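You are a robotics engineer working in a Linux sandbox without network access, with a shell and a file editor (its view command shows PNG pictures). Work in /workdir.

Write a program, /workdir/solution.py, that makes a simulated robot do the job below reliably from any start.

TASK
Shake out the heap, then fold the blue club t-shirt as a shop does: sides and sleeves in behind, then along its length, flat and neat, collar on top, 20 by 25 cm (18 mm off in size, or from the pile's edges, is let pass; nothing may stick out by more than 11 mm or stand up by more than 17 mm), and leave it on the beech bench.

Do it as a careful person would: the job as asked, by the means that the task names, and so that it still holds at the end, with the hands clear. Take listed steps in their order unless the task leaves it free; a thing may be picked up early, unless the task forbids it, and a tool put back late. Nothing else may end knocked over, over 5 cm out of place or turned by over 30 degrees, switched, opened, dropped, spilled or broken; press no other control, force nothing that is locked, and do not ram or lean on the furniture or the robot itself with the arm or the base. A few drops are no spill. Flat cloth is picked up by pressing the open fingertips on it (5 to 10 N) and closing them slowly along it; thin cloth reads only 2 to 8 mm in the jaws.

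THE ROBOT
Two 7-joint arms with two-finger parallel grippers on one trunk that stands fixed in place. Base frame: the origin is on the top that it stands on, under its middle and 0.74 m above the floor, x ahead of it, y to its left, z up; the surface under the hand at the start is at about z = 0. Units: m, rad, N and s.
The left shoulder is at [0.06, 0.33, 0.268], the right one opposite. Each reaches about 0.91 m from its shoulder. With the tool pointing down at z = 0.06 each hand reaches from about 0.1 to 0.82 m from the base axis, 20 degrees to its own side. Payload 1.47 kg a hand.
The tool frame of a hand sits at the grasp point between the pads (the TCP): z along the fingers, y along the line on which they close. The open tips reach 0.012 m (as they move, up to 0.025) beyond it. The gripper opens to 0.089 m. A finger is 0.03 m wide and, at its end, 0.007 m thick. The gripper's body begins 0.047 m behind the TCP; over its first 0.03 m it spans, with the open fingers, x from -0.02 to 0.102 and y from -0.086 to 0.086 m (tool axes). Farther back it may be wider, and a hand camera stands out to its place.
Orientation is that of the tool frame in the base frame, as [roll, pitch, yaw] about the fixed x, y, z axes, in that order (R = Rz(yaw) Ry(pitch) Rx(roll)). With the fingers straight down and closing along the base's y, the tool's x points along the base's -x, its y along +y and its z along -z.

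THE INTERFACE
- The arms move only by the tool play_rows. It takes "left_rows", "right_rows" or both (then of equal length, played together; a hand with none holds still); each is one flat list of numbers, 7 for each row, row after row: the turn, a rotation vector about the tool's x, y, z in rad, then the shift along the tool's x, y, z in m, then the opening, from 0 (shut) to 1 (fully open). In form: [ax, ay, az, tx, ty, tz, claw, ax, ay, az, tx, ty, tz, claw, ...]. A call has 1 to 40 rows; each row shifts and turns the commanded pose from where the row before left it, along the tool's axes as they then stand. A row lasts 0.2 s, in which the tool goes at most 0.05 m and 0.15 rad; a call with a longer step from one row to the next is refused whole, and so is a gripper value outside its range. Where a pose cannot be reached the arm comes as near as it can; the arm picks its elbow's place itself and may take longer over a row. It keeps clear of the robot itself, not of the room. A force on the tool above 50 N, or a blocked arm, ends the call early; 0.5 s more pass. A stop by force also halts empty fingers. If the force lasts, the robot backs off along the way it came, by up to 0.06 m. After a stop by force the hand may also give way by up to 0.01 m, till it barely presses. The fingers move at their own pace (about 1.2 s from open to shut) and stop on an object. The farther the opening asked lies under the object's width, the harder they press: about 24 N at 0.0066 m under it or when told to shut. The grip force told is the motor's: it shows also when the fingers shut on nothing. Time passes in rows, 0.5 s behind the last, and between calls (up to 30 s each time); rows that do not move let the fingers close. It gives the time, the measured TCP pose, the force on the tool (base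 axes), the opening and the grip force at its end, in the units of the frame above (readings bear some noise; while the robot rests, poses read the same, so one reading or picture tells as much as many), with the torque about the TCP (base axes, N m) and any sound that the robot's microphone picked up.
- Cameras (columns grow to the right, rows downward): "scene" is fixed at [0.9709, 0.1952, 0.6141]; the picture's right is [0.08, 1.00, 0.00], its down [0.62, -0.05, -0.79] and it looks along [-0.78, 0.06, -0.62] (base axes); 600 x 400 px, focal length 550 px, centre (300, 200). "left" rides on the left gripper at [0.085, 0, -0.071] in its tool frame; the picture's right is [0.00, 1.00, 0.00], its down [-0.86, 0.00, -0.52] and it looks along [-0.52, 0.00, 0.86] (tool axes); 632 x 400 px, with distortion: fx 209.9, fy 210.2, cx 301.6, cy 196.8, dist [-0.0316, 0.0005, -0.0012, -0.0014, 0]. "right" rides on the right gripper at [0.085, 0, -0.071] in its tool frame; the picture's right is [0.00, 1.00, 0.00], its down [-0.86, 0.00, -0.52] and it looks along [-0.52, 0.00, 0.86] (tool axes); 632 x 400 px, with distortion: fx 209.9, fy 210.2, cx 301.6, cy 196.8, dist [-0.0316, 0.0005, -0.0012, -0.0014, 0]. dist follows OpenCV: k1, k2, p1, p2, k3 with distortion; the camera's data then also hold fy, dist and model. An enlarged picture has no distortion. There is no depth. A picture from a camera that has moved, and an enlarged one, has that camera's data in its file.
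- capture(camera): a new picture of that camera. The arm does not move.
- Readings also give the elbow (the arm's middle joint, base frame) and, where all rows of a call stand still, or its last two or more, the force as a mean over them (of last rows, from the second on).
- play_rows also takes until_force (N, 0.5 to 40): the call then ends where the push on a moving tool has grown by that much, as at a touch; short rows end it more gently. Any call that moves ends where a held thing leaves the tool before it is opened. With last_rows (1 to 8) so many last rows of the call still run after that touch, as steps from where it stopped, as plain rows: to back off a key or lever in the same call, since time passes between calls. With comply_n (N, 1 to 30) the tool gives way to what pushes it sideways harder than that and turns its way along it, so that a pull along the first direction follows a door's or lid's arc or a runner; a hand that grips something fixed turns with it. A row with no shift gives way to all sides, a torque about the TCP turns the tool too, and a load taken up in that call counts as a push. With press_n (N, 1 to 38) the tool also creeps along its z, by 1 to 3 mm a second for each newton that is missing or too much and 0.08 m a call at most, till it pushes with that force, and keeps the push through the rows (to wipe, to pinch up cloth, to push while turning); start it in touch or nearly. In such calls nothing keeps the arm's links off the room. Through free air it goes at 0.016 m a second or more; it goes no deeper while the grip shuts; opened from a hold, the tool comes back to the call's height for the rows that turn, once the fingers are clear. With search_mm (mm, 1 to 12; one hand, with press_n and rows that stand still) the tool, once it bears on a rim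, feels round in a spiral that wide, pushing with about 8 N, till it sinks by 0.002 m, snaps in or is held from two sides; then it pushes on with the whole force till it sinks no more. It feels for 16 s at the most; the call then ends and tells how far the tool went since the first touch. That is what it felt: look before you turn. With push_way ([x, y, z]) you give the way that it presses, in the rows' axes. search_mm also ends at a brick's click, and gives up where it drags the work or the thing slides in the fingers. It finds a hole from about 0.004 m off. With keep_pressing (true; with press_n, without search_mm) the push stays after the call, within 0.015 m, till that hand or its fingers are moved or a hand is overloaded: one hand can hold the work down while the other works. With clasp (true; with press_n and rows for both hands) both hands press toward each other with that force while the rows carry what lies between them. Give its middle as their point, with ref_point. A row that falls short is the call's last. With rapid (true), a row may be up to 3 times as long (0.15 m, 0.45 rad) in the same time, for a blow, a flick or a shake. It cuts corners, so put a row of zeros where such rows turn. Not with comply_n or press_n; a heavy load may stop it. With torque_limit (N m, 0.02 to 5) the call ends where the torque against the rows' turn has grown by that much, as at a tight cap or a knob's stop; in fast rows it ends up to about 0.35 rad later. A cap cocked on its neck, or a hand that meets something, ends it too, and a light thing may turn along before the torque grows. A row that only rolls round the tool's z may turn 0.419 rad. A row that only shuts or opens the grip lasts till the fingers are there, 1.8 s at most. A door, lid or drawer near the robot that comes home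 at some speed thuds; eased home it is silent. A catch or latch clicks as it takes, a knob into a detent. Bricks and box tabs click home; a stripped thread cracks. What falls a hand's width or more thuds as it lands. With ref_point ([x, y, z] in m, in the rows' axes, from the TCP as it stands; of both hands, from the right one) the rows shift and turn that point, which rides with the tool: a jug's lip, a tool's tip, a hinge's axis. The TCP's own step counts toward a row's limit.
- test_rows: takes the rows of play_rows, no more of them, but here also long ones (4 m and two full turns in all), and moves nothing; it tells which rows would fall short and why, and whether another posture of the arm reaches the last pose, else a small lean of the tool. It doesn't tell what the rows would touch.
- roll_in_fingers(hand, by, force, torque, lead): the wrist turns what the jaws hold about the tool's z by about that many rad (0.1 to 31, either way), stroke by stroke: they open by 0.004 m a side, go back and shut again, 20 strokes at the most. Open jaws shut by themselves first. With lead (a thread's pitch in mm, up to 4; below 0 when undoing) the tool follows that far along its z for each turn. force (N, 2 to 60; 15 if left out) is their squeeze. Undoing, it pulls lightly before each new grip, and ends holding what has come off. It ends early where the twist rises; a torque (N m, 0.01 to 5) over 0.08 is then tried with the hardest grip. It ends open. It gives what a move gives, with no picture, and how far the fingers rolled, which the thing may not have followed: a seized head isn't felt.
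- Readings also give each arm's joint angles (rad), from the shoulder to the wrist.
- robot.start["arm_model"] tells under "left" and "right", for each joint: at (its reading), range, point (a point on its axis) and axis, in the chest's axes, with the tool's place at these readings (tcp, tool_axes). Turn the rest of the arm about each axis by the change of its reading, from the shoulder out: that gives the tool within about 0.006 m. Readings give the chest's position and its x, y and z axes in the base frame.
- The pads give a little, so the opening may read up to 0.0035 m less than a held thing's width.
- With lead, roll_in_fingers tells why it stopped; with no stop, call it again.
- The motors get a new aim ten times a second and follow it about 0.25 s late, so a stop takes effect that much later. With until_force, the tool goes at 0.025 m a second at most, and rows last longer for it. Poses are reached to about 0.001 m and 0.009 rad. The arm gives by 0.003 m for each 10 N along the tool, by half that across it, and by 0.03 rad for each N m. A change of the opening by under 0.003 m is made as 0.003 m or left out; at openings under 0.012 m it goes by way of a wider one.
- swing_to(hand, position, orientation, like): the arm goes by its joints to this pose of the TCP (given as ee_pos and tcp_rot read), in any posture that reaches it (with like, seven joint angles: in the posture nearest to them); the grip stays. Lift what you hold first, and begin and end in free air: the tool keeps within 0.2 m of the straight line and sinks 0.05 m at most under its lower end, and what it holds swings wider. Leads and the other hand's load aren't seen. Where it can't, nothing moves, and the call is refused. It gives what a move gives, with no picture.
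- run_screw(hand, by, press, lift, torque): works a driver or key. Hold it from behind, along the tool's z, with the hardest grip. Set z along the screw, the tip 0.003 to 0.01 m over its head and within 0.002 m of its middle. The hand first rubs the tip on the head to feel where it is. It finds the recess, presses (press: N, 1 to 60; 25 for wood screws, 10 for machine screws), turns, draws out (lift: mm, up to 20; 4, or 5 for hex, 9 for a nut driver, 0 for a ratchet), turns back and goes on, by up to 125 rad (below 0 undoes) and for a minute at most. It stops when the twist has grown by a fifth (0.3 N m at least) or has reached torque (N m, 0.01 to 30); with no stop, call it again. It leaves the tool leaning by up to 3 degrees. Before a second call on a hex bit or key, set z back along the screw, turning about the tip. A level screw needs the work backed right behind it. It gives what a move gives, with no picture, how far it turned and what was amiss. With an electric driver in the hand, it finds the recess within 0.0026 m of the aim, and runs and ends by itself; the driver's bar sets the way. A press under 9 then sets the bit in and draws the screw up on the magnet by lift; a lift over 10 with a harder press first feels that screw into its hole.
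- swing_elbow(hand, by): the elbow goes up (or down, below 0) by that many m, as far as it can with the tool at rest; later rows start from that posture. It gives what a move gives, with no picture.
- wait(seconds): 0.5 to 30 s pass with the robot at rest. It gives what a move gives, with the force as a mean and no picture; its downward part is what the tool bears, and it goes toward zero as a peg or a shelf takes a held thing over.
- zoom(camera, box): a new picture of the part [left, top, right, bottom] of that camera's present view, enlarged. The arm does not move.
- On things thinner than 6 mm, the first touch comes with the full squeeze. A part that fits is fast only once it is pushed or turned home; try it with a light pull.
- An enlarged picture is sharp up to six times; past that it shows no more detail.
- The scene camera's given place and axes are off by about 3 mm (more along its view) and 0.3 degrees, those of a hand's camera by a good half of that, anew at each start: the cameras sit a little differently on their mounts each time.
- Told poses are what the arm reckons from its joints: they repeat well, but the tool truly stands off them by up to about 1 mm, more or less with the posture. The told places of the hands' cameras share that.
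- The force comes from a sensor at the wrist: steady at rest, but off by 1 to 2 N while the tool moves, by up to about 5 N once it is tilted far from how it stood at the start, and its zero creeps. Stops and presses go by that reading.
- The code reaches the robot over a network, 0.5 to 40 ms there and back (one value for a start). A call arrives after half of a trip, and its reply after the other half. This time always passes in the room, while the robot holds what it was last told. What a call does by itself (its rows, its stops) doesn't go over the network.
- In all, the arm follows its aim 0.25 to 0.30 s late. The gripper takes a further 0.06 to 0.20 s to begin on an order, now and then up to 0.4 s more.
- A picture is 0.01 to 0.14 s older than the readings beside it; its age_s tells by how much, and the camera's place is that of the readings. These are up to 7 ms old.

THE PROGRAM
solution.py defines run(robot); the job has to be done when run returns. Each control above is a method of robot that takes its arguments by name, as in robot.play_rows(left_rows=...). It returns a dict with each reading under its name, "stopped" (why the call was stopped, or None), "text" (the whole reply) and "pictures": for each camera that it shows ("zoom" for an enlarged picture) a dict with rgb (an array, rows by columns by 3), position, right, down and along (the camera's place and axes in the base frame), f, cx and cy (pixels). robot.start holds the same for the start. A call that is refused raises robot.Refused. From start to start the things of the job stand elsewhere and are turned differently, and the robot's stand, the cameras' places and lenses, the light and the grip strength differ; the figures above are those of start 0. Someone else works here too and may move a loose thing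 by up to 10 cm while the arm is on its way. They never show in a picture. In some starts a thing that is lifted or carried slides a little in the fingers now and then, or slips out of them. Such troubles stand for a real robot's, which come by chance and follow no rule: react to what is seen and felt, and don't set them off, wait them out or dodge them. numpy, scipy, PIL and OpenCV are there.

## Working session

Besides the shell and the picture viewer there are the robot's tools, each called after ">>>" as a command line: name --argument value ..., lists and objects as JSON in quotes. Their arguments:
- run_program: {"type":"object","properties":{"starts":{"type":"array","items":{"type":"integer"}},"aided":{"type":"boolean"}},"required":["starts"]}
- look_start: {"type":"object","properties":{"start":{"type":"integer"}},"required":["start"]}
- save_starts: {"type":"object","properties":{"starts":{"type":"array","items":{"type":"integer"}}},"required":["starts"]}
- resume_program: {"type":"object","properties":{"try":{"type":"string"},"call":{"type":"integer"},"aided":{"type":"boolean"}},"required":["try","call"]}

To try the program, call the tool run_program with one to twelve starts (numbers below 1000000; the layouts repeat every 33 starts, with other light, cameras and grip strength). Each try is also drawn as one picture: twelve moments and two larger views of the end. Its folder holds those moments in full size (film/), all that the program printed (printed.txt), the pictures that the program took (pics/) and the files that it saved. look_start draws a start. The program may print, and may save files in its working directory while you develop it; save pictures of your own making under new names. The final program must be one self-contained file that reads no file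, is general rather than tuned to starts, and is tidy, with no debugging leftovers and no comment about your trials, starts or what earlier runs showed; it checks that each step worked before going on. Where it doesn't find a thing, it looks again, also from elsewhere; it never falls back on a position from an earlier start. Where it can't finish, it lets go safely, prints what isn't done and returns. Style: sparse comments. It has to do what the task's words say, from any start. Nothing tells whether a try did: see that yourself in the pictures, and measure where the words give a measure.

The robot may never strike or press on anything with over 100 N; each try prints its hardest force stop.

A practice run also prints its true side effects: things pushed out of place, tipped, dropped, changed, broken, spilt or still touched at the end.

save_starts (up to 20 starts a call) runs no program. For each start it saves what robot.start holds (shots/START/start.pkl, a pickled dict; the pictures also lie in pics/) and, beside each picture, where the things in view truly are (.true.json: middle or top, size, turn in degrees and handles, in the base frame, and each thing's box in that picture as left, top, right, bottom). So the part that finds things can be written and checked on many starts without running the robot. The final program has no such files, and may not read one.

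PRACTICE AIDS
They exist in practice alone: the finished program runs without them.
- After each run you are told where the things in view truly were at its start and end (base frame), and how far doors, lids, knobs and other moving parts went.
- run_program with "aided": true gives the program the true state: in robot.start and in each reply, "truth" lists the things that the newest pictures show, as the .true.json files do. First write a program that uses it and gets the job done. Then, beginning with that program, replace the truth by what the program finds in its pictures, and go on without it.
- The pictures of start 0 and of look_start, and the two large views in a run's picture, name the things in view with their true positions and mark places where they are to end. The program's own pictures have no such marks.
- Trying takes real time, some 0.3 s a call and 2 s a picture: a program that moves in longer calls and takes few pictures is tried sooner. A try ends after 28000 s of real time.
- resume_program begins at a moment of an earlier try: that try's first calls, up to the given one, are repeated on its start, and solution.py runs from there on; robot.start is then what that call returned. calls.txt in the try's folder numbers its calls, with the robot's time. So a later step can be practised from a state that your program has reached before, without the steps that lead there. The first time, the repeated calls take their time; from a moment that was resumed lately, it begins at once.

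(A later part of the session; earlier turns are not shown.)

```bash
cd /workdir && ls && wc -l src/*
```

```text
__pycache__
c1.py
dev.py
k1.py
lay.py
mock.py
mont.py
pics
runs
shots
solution.py
src
start0
t_fit.py
t_fit2.py
t_looks.py
t_map.py
t_mock5.py
t_plan.py
t_rec.py
t_tub.py
  201 src/a_base.py
  191 src/b_see.py
  100 src/b_tee.py
   32 src/b_tub.py
  144 src/c_plan.py
  189 src/d_ops.py
   32 src/e1.py
   84 src/e2.py
   50 src/e3.py
   30 src/e4.py
  131 src/e5.py
   37 src/kin.py
   90 src/lib0.py
   31 src/vis0.py
 1342 total
```

```bash
cd /workdir && cat src/a_base.py src/b_see.py
```

```text
import pickle, time  # dev
import cv2
import numpy as np
from scipy import ndimage, optimize
from scipy.spatial.transform import Rotation

HANDS = ("left", "right")
SIDE = {"left": 1, "right": -1}
SHOULDER = {h: np.array([0.06, 0.33 * s]) for h, s in SIDE.items()}
SHOULDER_Z = 0.268
TIP = 0.025          # shut fingertips beyond the TCP
ARM = 0.625          # longest comfortable span from shoulder to wrist
WRIST_TURN = 2.7     # most yaw of a hand from its arm's heading
CLEAR_Z = 0.16       # fingertip height for travel
UP = np.array([0.0, 0.0, 1.0])
LOG, T0 = open("log.txt", "a"), time.time()  # dev
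def note(*a): print(f"[{time.time() - T0:.0f}]", *[np.round(x, 3).tolist() if isinstance(x, (np.ndarray, float)) else x for x in a], file=LOG, flush=True)  # dev


class Trouble(Exception):
    """A step went wrong in a way that a fresh look may mend."""


def norm(v):
    return np.linalg.norm(v, axis=-1)


def unit(v):
    v = np.asarray(v, float)
    return v / (norm(v)[..., None] + 1e-12)


def heading(v):
    return np.arctan2(v[..., 1], v[..., 0])


def way(angle):
    return np.stack([np.cos(angle), np.sin(angle)], -1)


def perp(v):
    return np.stack([-v[..., 1], v[..., 0]], -1)


def dot(a, b):
    return (a * b).sum(-1)


def wrap(angle):
    return (angle + np.pi) % (2 * np.pi) - np.pi


def pose(xy, z, yaw, lean=(0, 0), claw=0.0):
    """Fingertips at xy, z; the camera on the side that yaw points to; the fingers swung toward lean."""
    return np.array([*xy, z, yaw, *lean, claw], float)


def lifted(p, z=None, claw=None):
    return np.array([*p[:2], p[2] if z is None else z, *p[3:6], p[6] if claw is None else claw])


def tool(p):
    turn = Rotation.from_rotvec([p[5], -p[4], 0]) * Rotation.from_rotvec(UP * p[3])
    axes = turn.as_matrix() * [1, -1, -1]
    return p[:3] - TIP * axes[:, 2], axes


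def wrist(r, z, tilt):
    """Reach and height over the shoulder of the wrist, for fingertips r out and swung outward by tilt."""
    return (r - 0.272 * np.sin(tilt) - 0.076 * np.cos(tilt),
            z + 0.272 * np.cos(tilt) - 0.076 * np.sin(tilt) - SHOULDER_Z)


def easy_lean(hand, xy, z):
    """The least lean at which the arm holds a hand there, neither stretched nor cramped."""
    out = xy - SHOULDER[hand]
    tilts = np.array(sorted(np.arange(-0.4, 1.21, 0.02), key=abs))
    reach, height = wrist(norm(out), z, tilts)
    strain = np.maximum(np.hypot(reach, height) - ARM + 0.015, 0) + np.maximum(0.22 - reach, 0)
    return unit(out) * tilts[np.argmin(strain)]


class Arms:
    def __init__(self, robot):
        self.robot = robot
        self.state = robot.start
        self.claw = {h: min(self.gap(h) / 0.089, 1.0) for h in HANDS}

    def gap(self, hand):
        return self.state[hand + "_finger_gap"]

    def force(self, hand):
        return np.array(self.state[hand + "_force"])

    def joints(self, hand):
        return np.array(self.state[hand + "_joint angles"])

    def frame(self, hand):
        return (np.array(self.state[hand + "_ee_pos"]),
                Rotation.from_euler("xyz", self.state[hand + "_tcp_rot"]).as_matrix())

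    def pose(self, hand):
        tcp, axes = self.frame(hand)
        tip, along = tcp + TIP * axes[:, 2], axes[:, 2]
        lean = unit(along[:2]) * np.arccos(np.clip(-along[2], -1, 1))
        yaw = heading(Rotation.from_rotvec([-lean[1], lean[0], 0]).apply(axes[:, 0]))
        rough = heading(tip[:2] - SHOULDER[hand]) + SIDE[hand] * self.joints(hand)[6]
        return pose(tip[:2], tip[2], rough + wrap(yaw - rough), lean, self.claw[hand])

    def rows(self, hand, path):
        tcp, axes = self.frame(hand)
        rows = []
        for p in path:
            to, turned = tool(p)
            rows += [*Rotation.from_matrix(axes.T @ turned).as_rotvec(), *(axes.T @ (to - tcp)), p[6]]
            tcp, axes = to, turned
        return [float(v) for v in rows]

    def play(self, paths, **options):
        """Plays one pose a row; tells why the call stopped early, if it did."""
        count = len(next(iter(paths.values())))
        for first in range(0, count, 40):
            part = {h: path[first:first + 40] for h, path in paths.items()}
            self.state = self.robot.play_rows(**{h + "_rows": self.rows(h, p) for h, p in part.items()}, **options)
            self.claw.update({h: p[-1][6] for h, p in part.items()})
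            note("   play", self.state["clock"], count, options, *[x for h in paths for x in (h[0], self.pose(h)[:3], self.gap(h), self.force(h), self.joints(h).round(1))], self.state["stopped"] or "")  # dev
            if "out of reach" in self.state["text"]:
                note("   !!", [l for l in self.state["text"].split("\n") if "out of reach" in l])  # dev
                if any(norm(self.pose(h)[:3] - p[-1][:3]) > 0.012 or abs(self.pose(h)[3] - p[-1][3]) > 0.2
                       for h, p in part.items()):
                    raise Trouble("a hand fell short")
            if self.state["stopped"]:
                if "until_force" not in options or "limit" in self.state["stopped"] or "blocked" in self.state["stopped"]:
                    raise Trouble(self.state["stopped"])
                return self.state["stopped"]

    def paths(self, ways, step, turn):
        """Cuts equally many waypoints for each hand into rows."""
        points = {h: [self.pose(h), *w] for h, w in ways.items()}
        paths = {h: [] for h in ways}
        for i in range(len(next(iter(ways.values())))):
            legs = {h: p[i + 1] - p[i] for h, p in points.items()}
            count = max(max(norm(d[:3]) / step, (abs(d[3]) + norm(d[4:6])) / turn) for d in legs.values())
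            count = max(1, int(np.ceil(count)))
            for h, leg in legs.items():
                paths[h] += [lifted(points[h][i] + leg * k / count, claw=points[h][i + 1][6])
                             for k in range(1, count + 1)]
        return paths

    def move(self, ways, step=0.045, **options):
        if step > 0.045:
            return self.play(self.paths(ways, step, 0.3), rapid=True, **options)
        return self.play(self.paths(ways, step, 0.13), **options)

    def can(self, ways):
        paths = self.paths(ways, 0.15, 0.7)
        try:
            reply = self.robot.test_rows(**{h + "_rows": self.rows(h, p) for h, p in paths.items()})
        except self.robot.Refused as refusal:
            note("   test refused", str(refusal))  # dev
            return False
        if "fall short" in reply["text"]: note("   test:", reply["text"])  # dev
        return "would fall short" not in reply["text"]

    def route(self, hand, goal):
        """Up, round the arm's own base, and to above the goal."""
        start = self.pose(hand)
        start, end = lifted(start, max(start[2], CLEAR_Z)), lifted(goal, max(goal[2], CLEAR_Z))
        a, b = start[:2] - SHOULDER[hand], end[:2] - SHOULDER[hand]
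        points = [start]
        for t in (0.25, 0.5, 0.75):
            p = lifted(start + (end - start) * t, claw=goal[6])
            p[:2] = SHOULDER[hand] + way(heading(a) + (heading(b) - heading(a)) * t) * (norm(a) + (norm(b) - norm(a)) * t)
            points.append(p)
        return points + [end]

    def travel(self, goals):
        self.move({h: self.route(h, goal) for h, goal in goals.items()}, 0.07)

    def tidy(self, hand):
        """Brings the elbow back over the arm's line where it has wandered."""
        joints = self.joints(hand)
        if abs(joints[2] * np.sin(joints[1] + 0.18 * np.sign(joints[1]))) < 0.45 and abs(joints[4]) < 1.0 and abs(joints[2]) < 1.2:
            return
        p = self.pose(hand)
        out = heading(p[:2] - SHOULDER[hand])
        like = [-SIDE[hand] * out, -0.3, 0, 1.9, 0, 1.4, SIDE[hand] * wrap(p[3] - out)]
        try:
            self.state = self.robot.swing_to(hand=hand, position=self.state[hand + "_ee_pos"],
                                             orientation=self.state[hand + "_tcp_rot"], like=[float(v) for v in like])
            note("   tidy", self.state["clock"], hand, joints, self.joints(hand))  # dev
        except self.robot.Refused as refusal:
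            note("   tidy refused", str(refusal))  # dev

    def picture(self, camera):
        reply = self.robot.capture(camera=camera)
        if "truth" in reply: self.truth = reply["truth"]  # dev
        return reply["pictures"][camera]

    def zoom(self, camera, box):
        return self.robot.zoom(camera=camera, box=[int(v) for v in box])["pictures"]["zoom"]


def project(pic, points):
    d = points - pic["position"]
    depth = np.maximum(d @ pic["along"], 1e-3)
    x, y = d @ pic["right"] / depth, d @ pic["down"] / depth
    if "dist" in pic:
        k1, k2, p1, p2, _ = pic["dist"]
        r2 = np.minimum(x * x + y * y, 6.0)
        k = 1 + k1 * r2 + k2 * r2 * r2
        x, y = x * k + 2 * p1 * x * y + p2 * (r2 + 2 * x * x), y * k + p1 * (r2 + 2 * y * y) + 2 * p2 * x * y
    return np.stack([pic["f"] * x + pic["cx"], pic.get("fy", pic["f"]) * y + pic["cy"]], -1)


class Grid:
    """Square cells on the bench's plane; rows run along x, columns along y."""

    def __init__(self, low, high, cell):
        self.low, self.cell = np.array(low, float), cell
        self.shape = tuple(np.ceil((np.array(high) - self.low) / cell).astype(int))

    def points(self):
        return self.xy(np.moveaxis(np.indices(self.shape, np.float32), 0, -1))

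    def xy(self, index):
        return self.low + index * self.cell

    def index(self, xy):
        return (xy - self.low) / self.cell

    def at(self, field, xy):
        i = np.rint(self.index(xy)).astype(int)
        return field[np.clip(i[..., 0], 0, self.shape[0] - 1), np.clip(i[..., 1], 0, self.shape[1] - 1)]

    def pixels(self, pic, z=0.0):
        xy = self.points()
        return (project(pic, np.dstack([xy, np.full(self.shape, z)])) - 0.5).astype(np.float32)

    def depth(self, mask):
        """Signed distance into the mask."""
        return (ndimage.distance_transform_edt(mask) - ndimage.distance_transform_edt(~mask)) * self.cell


def sample(image, pixels):
    return cv2.remap(image, pixels[..., 0], pixels[..., 1], cv2.INTER_LINEAR)


def disc(radius):
    return cv2.getStructuringElement(cv2.MORPH_ELLIPSE, (2 * radius + 1, 2 * radius + 1))


def morph(mask, operation, radius):
    return cv2.morphologyEx(mask.astype(np.uint8), operation, disc(radius)) > 0


def largest(mask):
    labels, count = ndimage.label(mask)
    return labels == 1 + np.argmax(np.bincount(labels.ravel())[1:]) if count else mask


def logs(rgb, blur):
    return np.log(cv2.GaussianBlur(rgb.astype(np.float32), (0, 0), blur) + 4)


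def blueness(rgb, blur=0.8):
    light = logs(rgb, blur)
    return light[..., 2] - light[..., 0]


def past_fingers(pic):
    """Where a hand's camera sees past its own open gripper."""
    mask = np.ones(pic["rgb"].shape[:2], np.uint8)
    outline = [(0, 400), (0, 385), (110, 315), (195, 222), (228, 222), (235, 275), (195, 342), (412, 342),
               (370, 275), (375, 222), (408, 222), (490, 315), (632, 385), (632, 400)]
    cv2.fillPoly(mask, [np.array(outline)], 0)
    return mask


class Bench:
    """A map of the bench: where cloth may lie, and what the hands must keep off."""

    def __init__(self, pics):
        grid = self.grid = Grid((-0.3, -0.9), (0.95, 0.9), 0.005)
        views = []
        for pic in pics:
            pixels = grid.pixels(pic)
            light = sample(logs(pic["rgb"], 1.2), pixels)
            seen = (sample(past_fingers(pic), pixels) > 0) & (light[..., 0] > np.log(30))
            views.append((seen, light[..., 0] - light[..., 1], light[..., 1] - light[..., 2]))
        blue = [seen & (rg + gb < -0.15) for seen, rg, gb in views]
        self.shirt = largest(morph(sum(blue) >= min(2, len(pics)), cv2.MORPH_OPEN, 1))
        if not self.shirt.any():
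            raise Trouble("the shirt is not in view")
        outside = -grid.depth(self.shirt)
        wood, floor, other = (np.zeros(grid.shape) for _ in range(3))
        for (seen, rg, gb), shirt in zip(views, blue):
            ring = seen & (outside > 0.02) & (outside < 0.12) & (gb > 0.15)
            if ring.sum() < 100:
                continue
            ring &= gb > 0.7 * np.percentile(gb[ring], 80)
            tint = gb - np.median(gb[ring])
            red = rg - 0.5 * gb
            red = cv2.GaussianBlur(red - np.median(red[ring]), (0, 0), 1.2)
            is_wood = seen & (tint > -0.13) & (tint < 0.2) & (red < 0.04) & (red > -0.08)
            is_floor = seen & (tint > -0.1) & (tint < 0.3) & (red >= 0.04) & (red < 0.25)
            wood += is_wood | shirt
            floor += morph(is_floor, cv2.MORPH_OPEN, 2)
            other += seen & ~is_wood & ~is_floor & ~shirt
        self.votes = wood, floor, other  # dev
        free = morph((2 * wood > other) & (wood > floor), cv2.MORPH_CLOSE, 2) | self.shirt
        free = morph(free, cv2.MORPH_OPEN, 5)
        labels, _ = ndimage.label(free)
        free = labels == np.bincount(labels[self.shirt & free], minlength=2).argmax()
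        void = morph(~free & (floor + wood > 0), cv2.MORPH_OPEN, 7)
        xy = grid.points()
        body = (norm(xy) < 0.06) | (norm(xy - SHOULDER["left"]) < 0.07) | (norm(xy - SHOULDER["right"]) < 0.07)
        self.free = free & ~body
        self.solid = morph(~free & ~void, cv2.MORPH_OPEN, 2) | body
        self.room_field, self.air_field = grid.depth(self.free), grid.depth(~self.solid)

    def room(self, xy):
        return self.grid.at(self.room_field, xy)

    def air(self, xy):
        return self.grid.at(self.air_field, xy)


class Shape:
    """The shirt as seen from above: its mask, and its outline anticlockwise in steps of STEP."""
    STEP = 0.002

    def __init__(self, whole, tiles):
        coarse = Grid((-0.3, -0.9), (0.95, 0.9), 0.004)
        xy = coarse.points()[self.find(whole, coarse)]
        grid = self.grid = Grid(xy.min(0) - 0.03, xy.max(0) + 0.03, 0.0005)
        total = sample(whole["rgb"], grid.pixels(whole, 0.004)).astype(np.float32) * 1e-3
        weight = np.full(grid.shape, 1e-3, np.float32)
        for tile in tiles:
            pixels = grid.pixels(tile, 0.004)
            rows, cols = tile["rgb"].shape[:2]
            inside = np.minimum(np.minimum(pixels[..., 0], cols - 1 - pixels[..., 0]),
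                                np.minimum(pixels[..., 1], rows - 1 - pixels[..., 1]))
            share = np.clip((inside - 2) / 20, 0, 1)
            total += sample(tile["rgb"], pixels) * share[..., None]
            weight += share
        self.rgb = total / weight[..., None]
        self.blue = blueness(self.rgb, 1.5)
        level = np.percentile(self.blue, 90) * 0.5 + np.percentile(self.blue, 10) * 0.5
        mask = largest(morph(morph(self.blue > level, cv2.MORPH_OPEN, 2), cv2.MORPH_CLOSE, 3))
        self.mask = ndimage.binary_fill_holes(mask)
        self.area = self.mask.sum() * grid.cell ** 2
        self.middle = grid.xy(np.array(ndimage.center_of_mass(self.mask)))
        self.depth_field = grid.depth(self.mask)
        ring = cv2.findContours(self.mask.astype(np.uint8), cv2.RETR_EXTERNAL, cv2.CHAIN_APPROX_NONE)[0][0]
        ring = ndimage.gaussian_filter1d(grid.xy(ring[:, 0, ::-1]), 3, axis=0, mode="wrap")
        if dot(perp(ring), np.roll(ring, -1, 0)).sum() < 0:
            ring = ring[::-1]
        self.outline = resample(ring, self.STEP)
        self.out = outward(self.outline, 3)
        xy, inside = grid.points()[::8, ::8], self.depth_field[::8, ::8] > 0.004
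        light = logs(self.rgb, 1.5)
        tint = light[::8, ::8] - np.median(light[self.mask], 0)
        self.cells = xy[::2, ::2][inside[::2, ::2]]
        self.orange = xy[inside & (tint[..., 0] > 0.35) & (tint[..., 2] < 0.02)]
        self.white = xy[inside & (tint[..., 0] > 0.5) & (tint[..., 2] > 0.1)]
        self.grey = logs(self.rgb, 0.8)[..., 1:].mean(-1)

    @staticmethod
    def find(pic, grid):
        pixels = grid.pixels(pic, 0.004)
        blue = (sample(blueness(pic["rgb"]), pixels) > 0.15) & (sample(past_fingers(pic), pixels) > 0)
        mask = largest(morph(blue, cv2.MORPH_OPEN, 1))
        if mask.sum() * grid.cell ** 2 < 0.006:
            raise Trouble("the shirt is not in view")
        return mask

    def depth(self, xy):
        return self.grid.at(self.depth_field, xy)

    def seam_along(self, curve):
        """From 0 to 1: how surely a stitched seam runs beside the curve."""
        return 0.0

    def corners(self, reach=0.03, least=0.6):
        """Convex corners of the outline as (index, point, outward direction, turn)."""
        k = int(reach / self.STEP)
        before = unit(self.outline - np.roll(self.outline, k, 0))
        after = unit(np.roll(self.outline, -k, 0) - self.outline)
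        turn = wrap(heading(after) - heading(before))
        peaks = np.flatnonzero((turn > least) & (turn == ndimage.maximum_filter1d(turn, k + 1, mode="wrap")))
        return [(i, self.outline[i], unit(before[i] - after[i]), turn[i]) for i in peaks]
```

```bash
cd /workdir && cat src/b_tub.py src/b_tee.py src/c_plan.py
```

```text
TUB = np.array([0.296, 0.226])
TUB_Z = 0.085


def find_tub(pics, near=None):
    """Middle and turn of the tub, by its bright rim round a pale inside, with how well they match."""
    grid = Grid((-0.3, -0.9), (0.95, 0.9), 0.004) if near is None else Grid(near - 0.34, near + 0.34, 0.004)
    rim, pale, count = (np.zeros(grid.shape, np.float32) for _ in range(3))
    for pic in pics:
        pixels = grid.pixels(pic, TUB_Z)
        seen = sample(past_fingers(pic), pixels) > 0
        light = logs(pic["rgb"], 0.7)[..., 2]
        ridge = np.clip(light - cv2.morphologyEx(light, cv2.MORPH_OPEN, disc(3)), 0, 0.15) / 0.15
        blue = sample(blueness(pic["rgb"], 2), pixels)
        wood = np.percentile(blue[seen], 30) if seen.any() else 0
        rim += seen * sample(ridge, pixels)
        pale += seen * (blue > wood + 0.2) * (blue < wood + 0.8)
        count += seen
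    rim, pale = cv2.GaussianBlur(rim / np.maximum(count, 1), (0, 0), 0.8), pale / np.maximum(count, 1)
    offsets = (np.moveaxis(np.indices((111, 111)), 0, -1) - 55) * grid.cell
    best = -np.inf, None, None
    for turn in np.radians(np.arange(0, 180, 2)):
        out = (np.abs(offsets @ np.array([way(turn), perp(way(turn))]).T) - TUB / 2).max(-1)
        line, inside, round_it = np.exp(-(out / 0.003) ** 2), out < -0.04, (out > 0.01) & (out < 0.025)
        score = (cv2.filter2D(rim, -1, line / line.sum() - round_it / round_it.sum())
                 + 0.3 * cv2.filter2D(pale, -1, inside / inside.sum() - round_it / round_it.sum()))
        i = np.unravel_index(np.argmax(score), score.shape)
        if score[i] > best[0]:
            best = score[i], grid.xy(np.array(i)), turn
    return best


def resample(points, step):
    run = np.r_[0, np.cumsum(norm(np.diff(points, axis=0)))]
    return np.stack([np.interp(np.arange(0, run[-1], step), run, points[:, k]) for k in (0, 1)], 1)


def outward(ring, reach):
    return -perp(unit(np.roll(ring, -reach, 0) - np.roll(ring, reach, 0)))


def mirrored(half):
    return np.r_[half, half[::-1] * [-1, 1]]


# The shirt laid flat, as (across, up from the middle of the hem).
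HEM, ARMPIT, CUFF, SLEEVE, SEAM, COLLAR, NECK = map(np.array, (
    (0.177, 0), (0.177, 0.291), (0.211, 0.279), (0.267, 0.371), (0.149, 0.451), (0.053, 0.494), (0, 0.477)))
TEE = mirrored(np.array([(0, 0), HEM, ARMPIT, CUFF, SLEEVE, SEAM, (0.066, 0.478), COLLAR, (0.027, 0.481), NECK]))
TEE_AREA = 0.181
TEE_RING = resample(TEE, 0.006)
TEE_OUT = outward(TEE_RING, 1)
TEE_GRID = Grid((-0.6, -0.4), (0.6, 0.9), 0.004)
TEE_DEPTH = TEE_GRID.depth(cv2.fillPoly(np.zeros(TEE_GRID.shape, np.uint8), [np.rint(TEE_GRID.index(TEE)[:, ::-1]).astype(int)], 1) > 0)
ARMHOLE = resample(np.array([(0.146, 0.445), (0.14, 0.41), (0.139, 0.37), (0.148, 0.33), (0.172, 0.295)]), 0.006)


def on_print(uv):
    """How near points of the front lie to its lettering and to its rings."""
    text = norm(np.maximum(np.abs(uv - [0, 0.269]) - [0.07, 0.013], 0))
    rings = np.abs(norm(np.abs(uv - [0, 0.349]) - 0.028) - 0.02)
    cross = norm(np.maximum(np.abs(uv - [0, 0.349]) - 0.03, 0))
    return np.minimum(text, cross + 0.004), rings


class Tee:
    """The flat shirt's outline put at some place and turn on what is seen."""

    def __init__(self, hem, up):
        self.hem, self.up, self.right = hem, up, -perp(up)

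    def at(self, uv, side=1):
        uv = np.asarray(uv)
        return self.hem + side * uv[..., :1] * self.right + uv[..., 1:] * self.up

    def turned(self, uv, side=1):
        return self.at(uv, side) - self.hem

    def own(self, xy):
        return (xy - self.hem) @ np.array([self.right, self.up]).T

    def match(self, shape, part, slack):
        """For points of the outline: how well the seen outline runs along them, and where."""
        points, out = self.at(TEE_RING[part]), self.turned(TEE_OUT[part])
        ring, ring_out = shape.outline[::2], shape.out[::2]
        misfit = (norm(points[:, None] - ring) / slack) ** 2 + (1 - out @ ring_out.T) / 0.1
        i = misfit.argmin(1)
        return np.exp(-0.5 * misfit[np.arange(len(i)), i]), ring[i]

    def snug(self, shape, part=slice(None), slacks=(0.02, 0.015, 0.01, 0.01)):
        tee = self
        for slack in slacks:
            weight, seen = tee.match(shape, part, slack)
            points, out = tee.at(TEE_RING[part]), tee.turned(TEE_OUT[part])
            pivot = points.mean(0)
            rows = np.c_[out, dot(perp(points - pivot), out) / 0.1]
            step = np.linalg.solve(rows.T * weight @ rows + 0.5 * np.eye(3), rows.T * weight @ dot(seen - points, out))
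            turn = step[2] / 0.1
            spin = np.array([way(turn), perp(way(turn))])
            tee = Tee(pivot + step[:2] + (tee.hem - pivot) @ spin, tee.up @ spin)
        return tee

    def rate(self, shape):
        self.fits = self.match(shape, slice(None), 0.01)[0]
        self.spill = (TEE_GRID.at(TEE_DEPTH, self.own(shape.cells)) < -0.015).mean() * shape.area
        white, orange = on_print(self.own(shape.white))[0], on_print(self.own(shape.orange))[1]
        self.printed = (np.exp(-(white / 0.01) ** 2).sum() + np.exp(-(orange / 0.008) ** 2).sum()) * 0.004 ** 2
        self.seams = [shape.seam_along(self.at(ARMHOLE, s)) for s in (1, -1)]
        self.score = (0.006 * (self.fits * np.where(TEE_RING[:, 1] > 0.27, 1.3, 1)).sum() - 12 * self.spill
                      + 150 * self.printed + 0.25 * sum(self.seams))
        return self.score


def recognise(shape):
    """The places of the flat outline that explain the picture best, best first."""
    grid = Grid(shape.middle - 0.6, shape.middle + 0.6, 0.008)
    ring, out = shape.outline[::3], shape.out[::3]
    found = []
    for turn in np.radians(np.arange(0, 360, 5)):
        tee = Tee(np.zeros(2), way(turn))
        i, j = np.nonzero(out @ tee.turned(TEE_OUT).T > 0.96)
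        cells = np.clip(np.rint(grid.index(ring[i] - tee.at(TEE_RING[j]))).astype(int), 0, min(grid.shape) - 1)
        votes = np.zeros(grid.shape, np.float32)
        np.add.at(votes, tuple(cells.T), 1)
        votes = cv2.GaussianBlur(votes, (0, 0), 1.2)
        peaks = np.argwhere((votes == ndimage.maximum_filter(votes, 5)) & (votes > 0.4 * votes.max()))
        for peak in sorted(peaks, key=lambda p: -votes[tuple(p)])[:6]:
            found.append(Tee(grid.xy(peak), way(turn)))
    found = [tee.snug(shape) for tee in sorted(found, key=lambda t: -t.rate(shape))[:30]]
    return sorted(found, key=lambda t: -t.rate(shape))


def over(value, limit):
    return np.maximum(value - limit, 0)


def off_line(point, a, b):
    t = np.clip(dot(point - a, b - a) / (dot(b - a, b - a) + 1e-9), 0, 1)
    return norm(a + (b - a) * t[..., None] - point)


def arm_strain(hand, xy, farthest):
    """How far a hand at xy is beyond what its arm does with ease, in metres."""
    r = norm(xy - SHOULDER[hand])
    return (over(r, farthest) + over(0.24, r) + over(0.16, norm(xy)) + over(0.12, off_line(np.zeros(2), SHOULDER[hand], xy))
            + over(0.2, norm(xy - SHOULDER[hand] * [1, -1])) + over(-0.05, xy[..., 0] - 0.1))


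def pair_strain(left, right, farthest):
    a, b = SHOULDER["left"], SHOULDER["right"]
    apart = np.minimum(off_line(left, a * 0 + b, right), off_line(right, a, left))
    crossed = ((dot(perp(left - a), b - a) * dot(perp(left - a), right - a) < 0)
               & (dot(perp(right - b), a - b) * dot(perp(right - b), left - b) < 0))
    return (arm_strain("left", left, farthest) + arm_strain("right", right, farthest)
            + over(0.16, np.where(crossed, -apart, apart)))


def either_way(p, q, farthest=0.69):
    return np.minimum(pair_strain(p, q, farthest), pair_strain(q, p, farthest))


HAND_OUTLINE = np.array([(0.105, 0.025), (0.105, -0.025), (0.06, 0), (0.035, 0.065), (0.035, -0.065),
                         (-0.035, 0.065), (-0.035, -0.065), (-0.045, 0)])


def hand_outline(p):
    return p[:2] - 0.09 * p[4:6] + HAND_OUTLINE @ np.array([way(p[3]), perp(way(p[3]))])


def pinch_lean(hand, xy, yaw):
    """Leans a stretched arm's hand about the line on which it closes, so that both fingers still touch."""
    out, along = xy - SHOULDER[hand], way(yaw)
    for tilt in np.arange(0, 0.41, 0.05):
        lean = along * np.sign(dot(along, out)) * tilt
        top = out - 0.272 * np.sin(tilt) * unit(lean)
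        radial = dot(unit(top), lean)
        if np.hypot(norm(top) - 0.076 * np.cos(radial), 0.272 * np.cos(tilt) - 0.076 * np.sin(radial) - SHOULDER_Z) < ARM:
            break
    return lean


def turn_wrists(bench, ways):
    """Picks for each hand the half turn that keeps its wrist in range and its camera clear."""
    options = {}
    for hand, points in ways.items():
        options[hand] = []
        for half in range(-4, 5):
            turned = np.array(points) + [0, 0, 0, half * np.pi, 0, 0, 0]
            out = heading(turned[:, :2] - SHOULDER[hand])
            twist = np.abs(turned[:, 3] - out)
            if twist[0] > WRIST_TURN:
                continue
            turned[:, 3] = np.clip(turned[:, 3], out - WRIST_TURN, out + WRIST_TURN)
            knock = sum(over(0.01, bench.air(hand_outline(p))).max() for p in turned if p[2] < 0.06)
            options[hand].append((knock + 0.03 * over(twist.max(), WRIST_TURN) + 0.004 * over(twist.max(), 1.6), turned))
    if len(ways) == 1:
        (hand, found), = options.items()
        cost, points = min(found, key=lambda o: o[0])
        return cost, {hand: list(points)}
    best = np.inf, None
    for left_cost, left in options["left"]:
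        for right_cost, right in options["right"]:
            apart = min(norm(hand_outline(p)[:, None] - hand_outline(q)).min() for p, q in zip(left, right))
            cost = left_cost + right_cost + over(0.07, apart)
            if cost < best[0]:
                best = cost, {"left": list(left), "right": list(right)}
    return best


class Places:
    """Every place and turn at which the cloth might be laid, to be costed all at once."""

    def __init__(self, bench):
        self.bench = bench
        xy = Grid((0.1, -0.6), (0.75, 0.6), 0.015).points().reshape(-1, 2)
        xy = xy[bench.room(xy) > 0.015]
        turns = np.radians(np.arange(0, 360, 7.5))
        self.middle, self.trail = np.repeat(xy, len(turns), 0), np.tile(way(turns), (len(xy), 1))
        self.cost = np.zeros(len(self.middle))

    def at(self, across, behind):
        return self.middle + across * perp(self.trail) + behind * self.trail

    def need_room(self, points, weight=1.0):
        for across, behind in points:
            room = self.bench.room(self.at(across, behind))
            self.cost += weight * (over(0.015, room) + 0.05 * over(0.06, room))

    def keep(self, chosen):
        self.middle, self.trail, self.cost = self.middle[chosen], self.trail[chosen], self.cost[chosen]

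    def ranked(self, count):
        """The cheapest places, each well apart from those before it."""
        cost = self.cost.copy()
        for _ in range(count):
            i = np.argmin(cost)
            yield i
            cost[(norm(self.middle - self.middle[i]) < 0.04) & (dot(self.trail, self.trail[i]) > 0.97)] = np.inf


def plan_cone(bench, hand, length=0.52):
    """Where one hand should trail the hanging shirt out, so that two hands then reach its ends."""
    places = Places(bench)
    places.need_room([(0, 0), (0, 0.13), (0.06, 0.25), (-0.06, 0.25), (0.08, 0.4), (-0.08, 0.4), (0, length)])
    places.keep(np.argsort(places.cost)[:20000])
    end, far = places.at(0, 0), places.at(0, length - 0.04)
    places.cost += 2 * (arm_strain(hand, end, 0.68) + arm_strain(hand, far, 0.7) + arm_strain(hand, places.at(0, length / 2), 0.7)
                        + over(0.07, bench.air(end)) + over(0.07, bench.air(far)))
    places.cost += either_way(end, far, 0.67) + either_way(end, places.at(0, length - 0.12), 0.67)
    i = np.argmin(places.cost)
    note("   cone cost", places.cost[i])  # dev
    return places.middle[i], places.trail[i]


def plan_curtain(bench, span, drop, outline, sleeves, pairs, side=0):
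    """Places for laying what two hands hold; side, unless 0, says on which side of them it must trail."""
    places = Places(bench)
    places.need_room(outline, 3)
    places.need_room(sleeves, 0.7)
    places.keep(np.argsort(places.cost)[:30000])
    costs = []
    for s in (1, -1):
        cost = np.full(len(places.cost), 0.0 if side in (0, s) else 9.0)
        for behind, farthest in ((0, 0.72), (drop / 2, 0.8), (drop - 0.05, 0.82)):
            cost += 2 * pair_strain(places.at(s * span / 2, behind), places.at(-s * span / 2, behind), farthest)
        costs.append(cost)
    places.cost += np.minimum(*costs)
    for s in (1, -1):
        places.cost += 2 * over(0.065, bench.air(places.at(s * span / 2, 0)))
    for weight, options in pairs:
        places.cost += weight * np.min([either_way(places.at(*p), places.at(*q)) for p, q in options], 0)
    for i in places.ranked(5):
        note("   curtain cost", places.cost[i])  # dev
        yield places.middle[i], places.trail[i], 1 if costs[0][i] < costs[1][i] else -1
```

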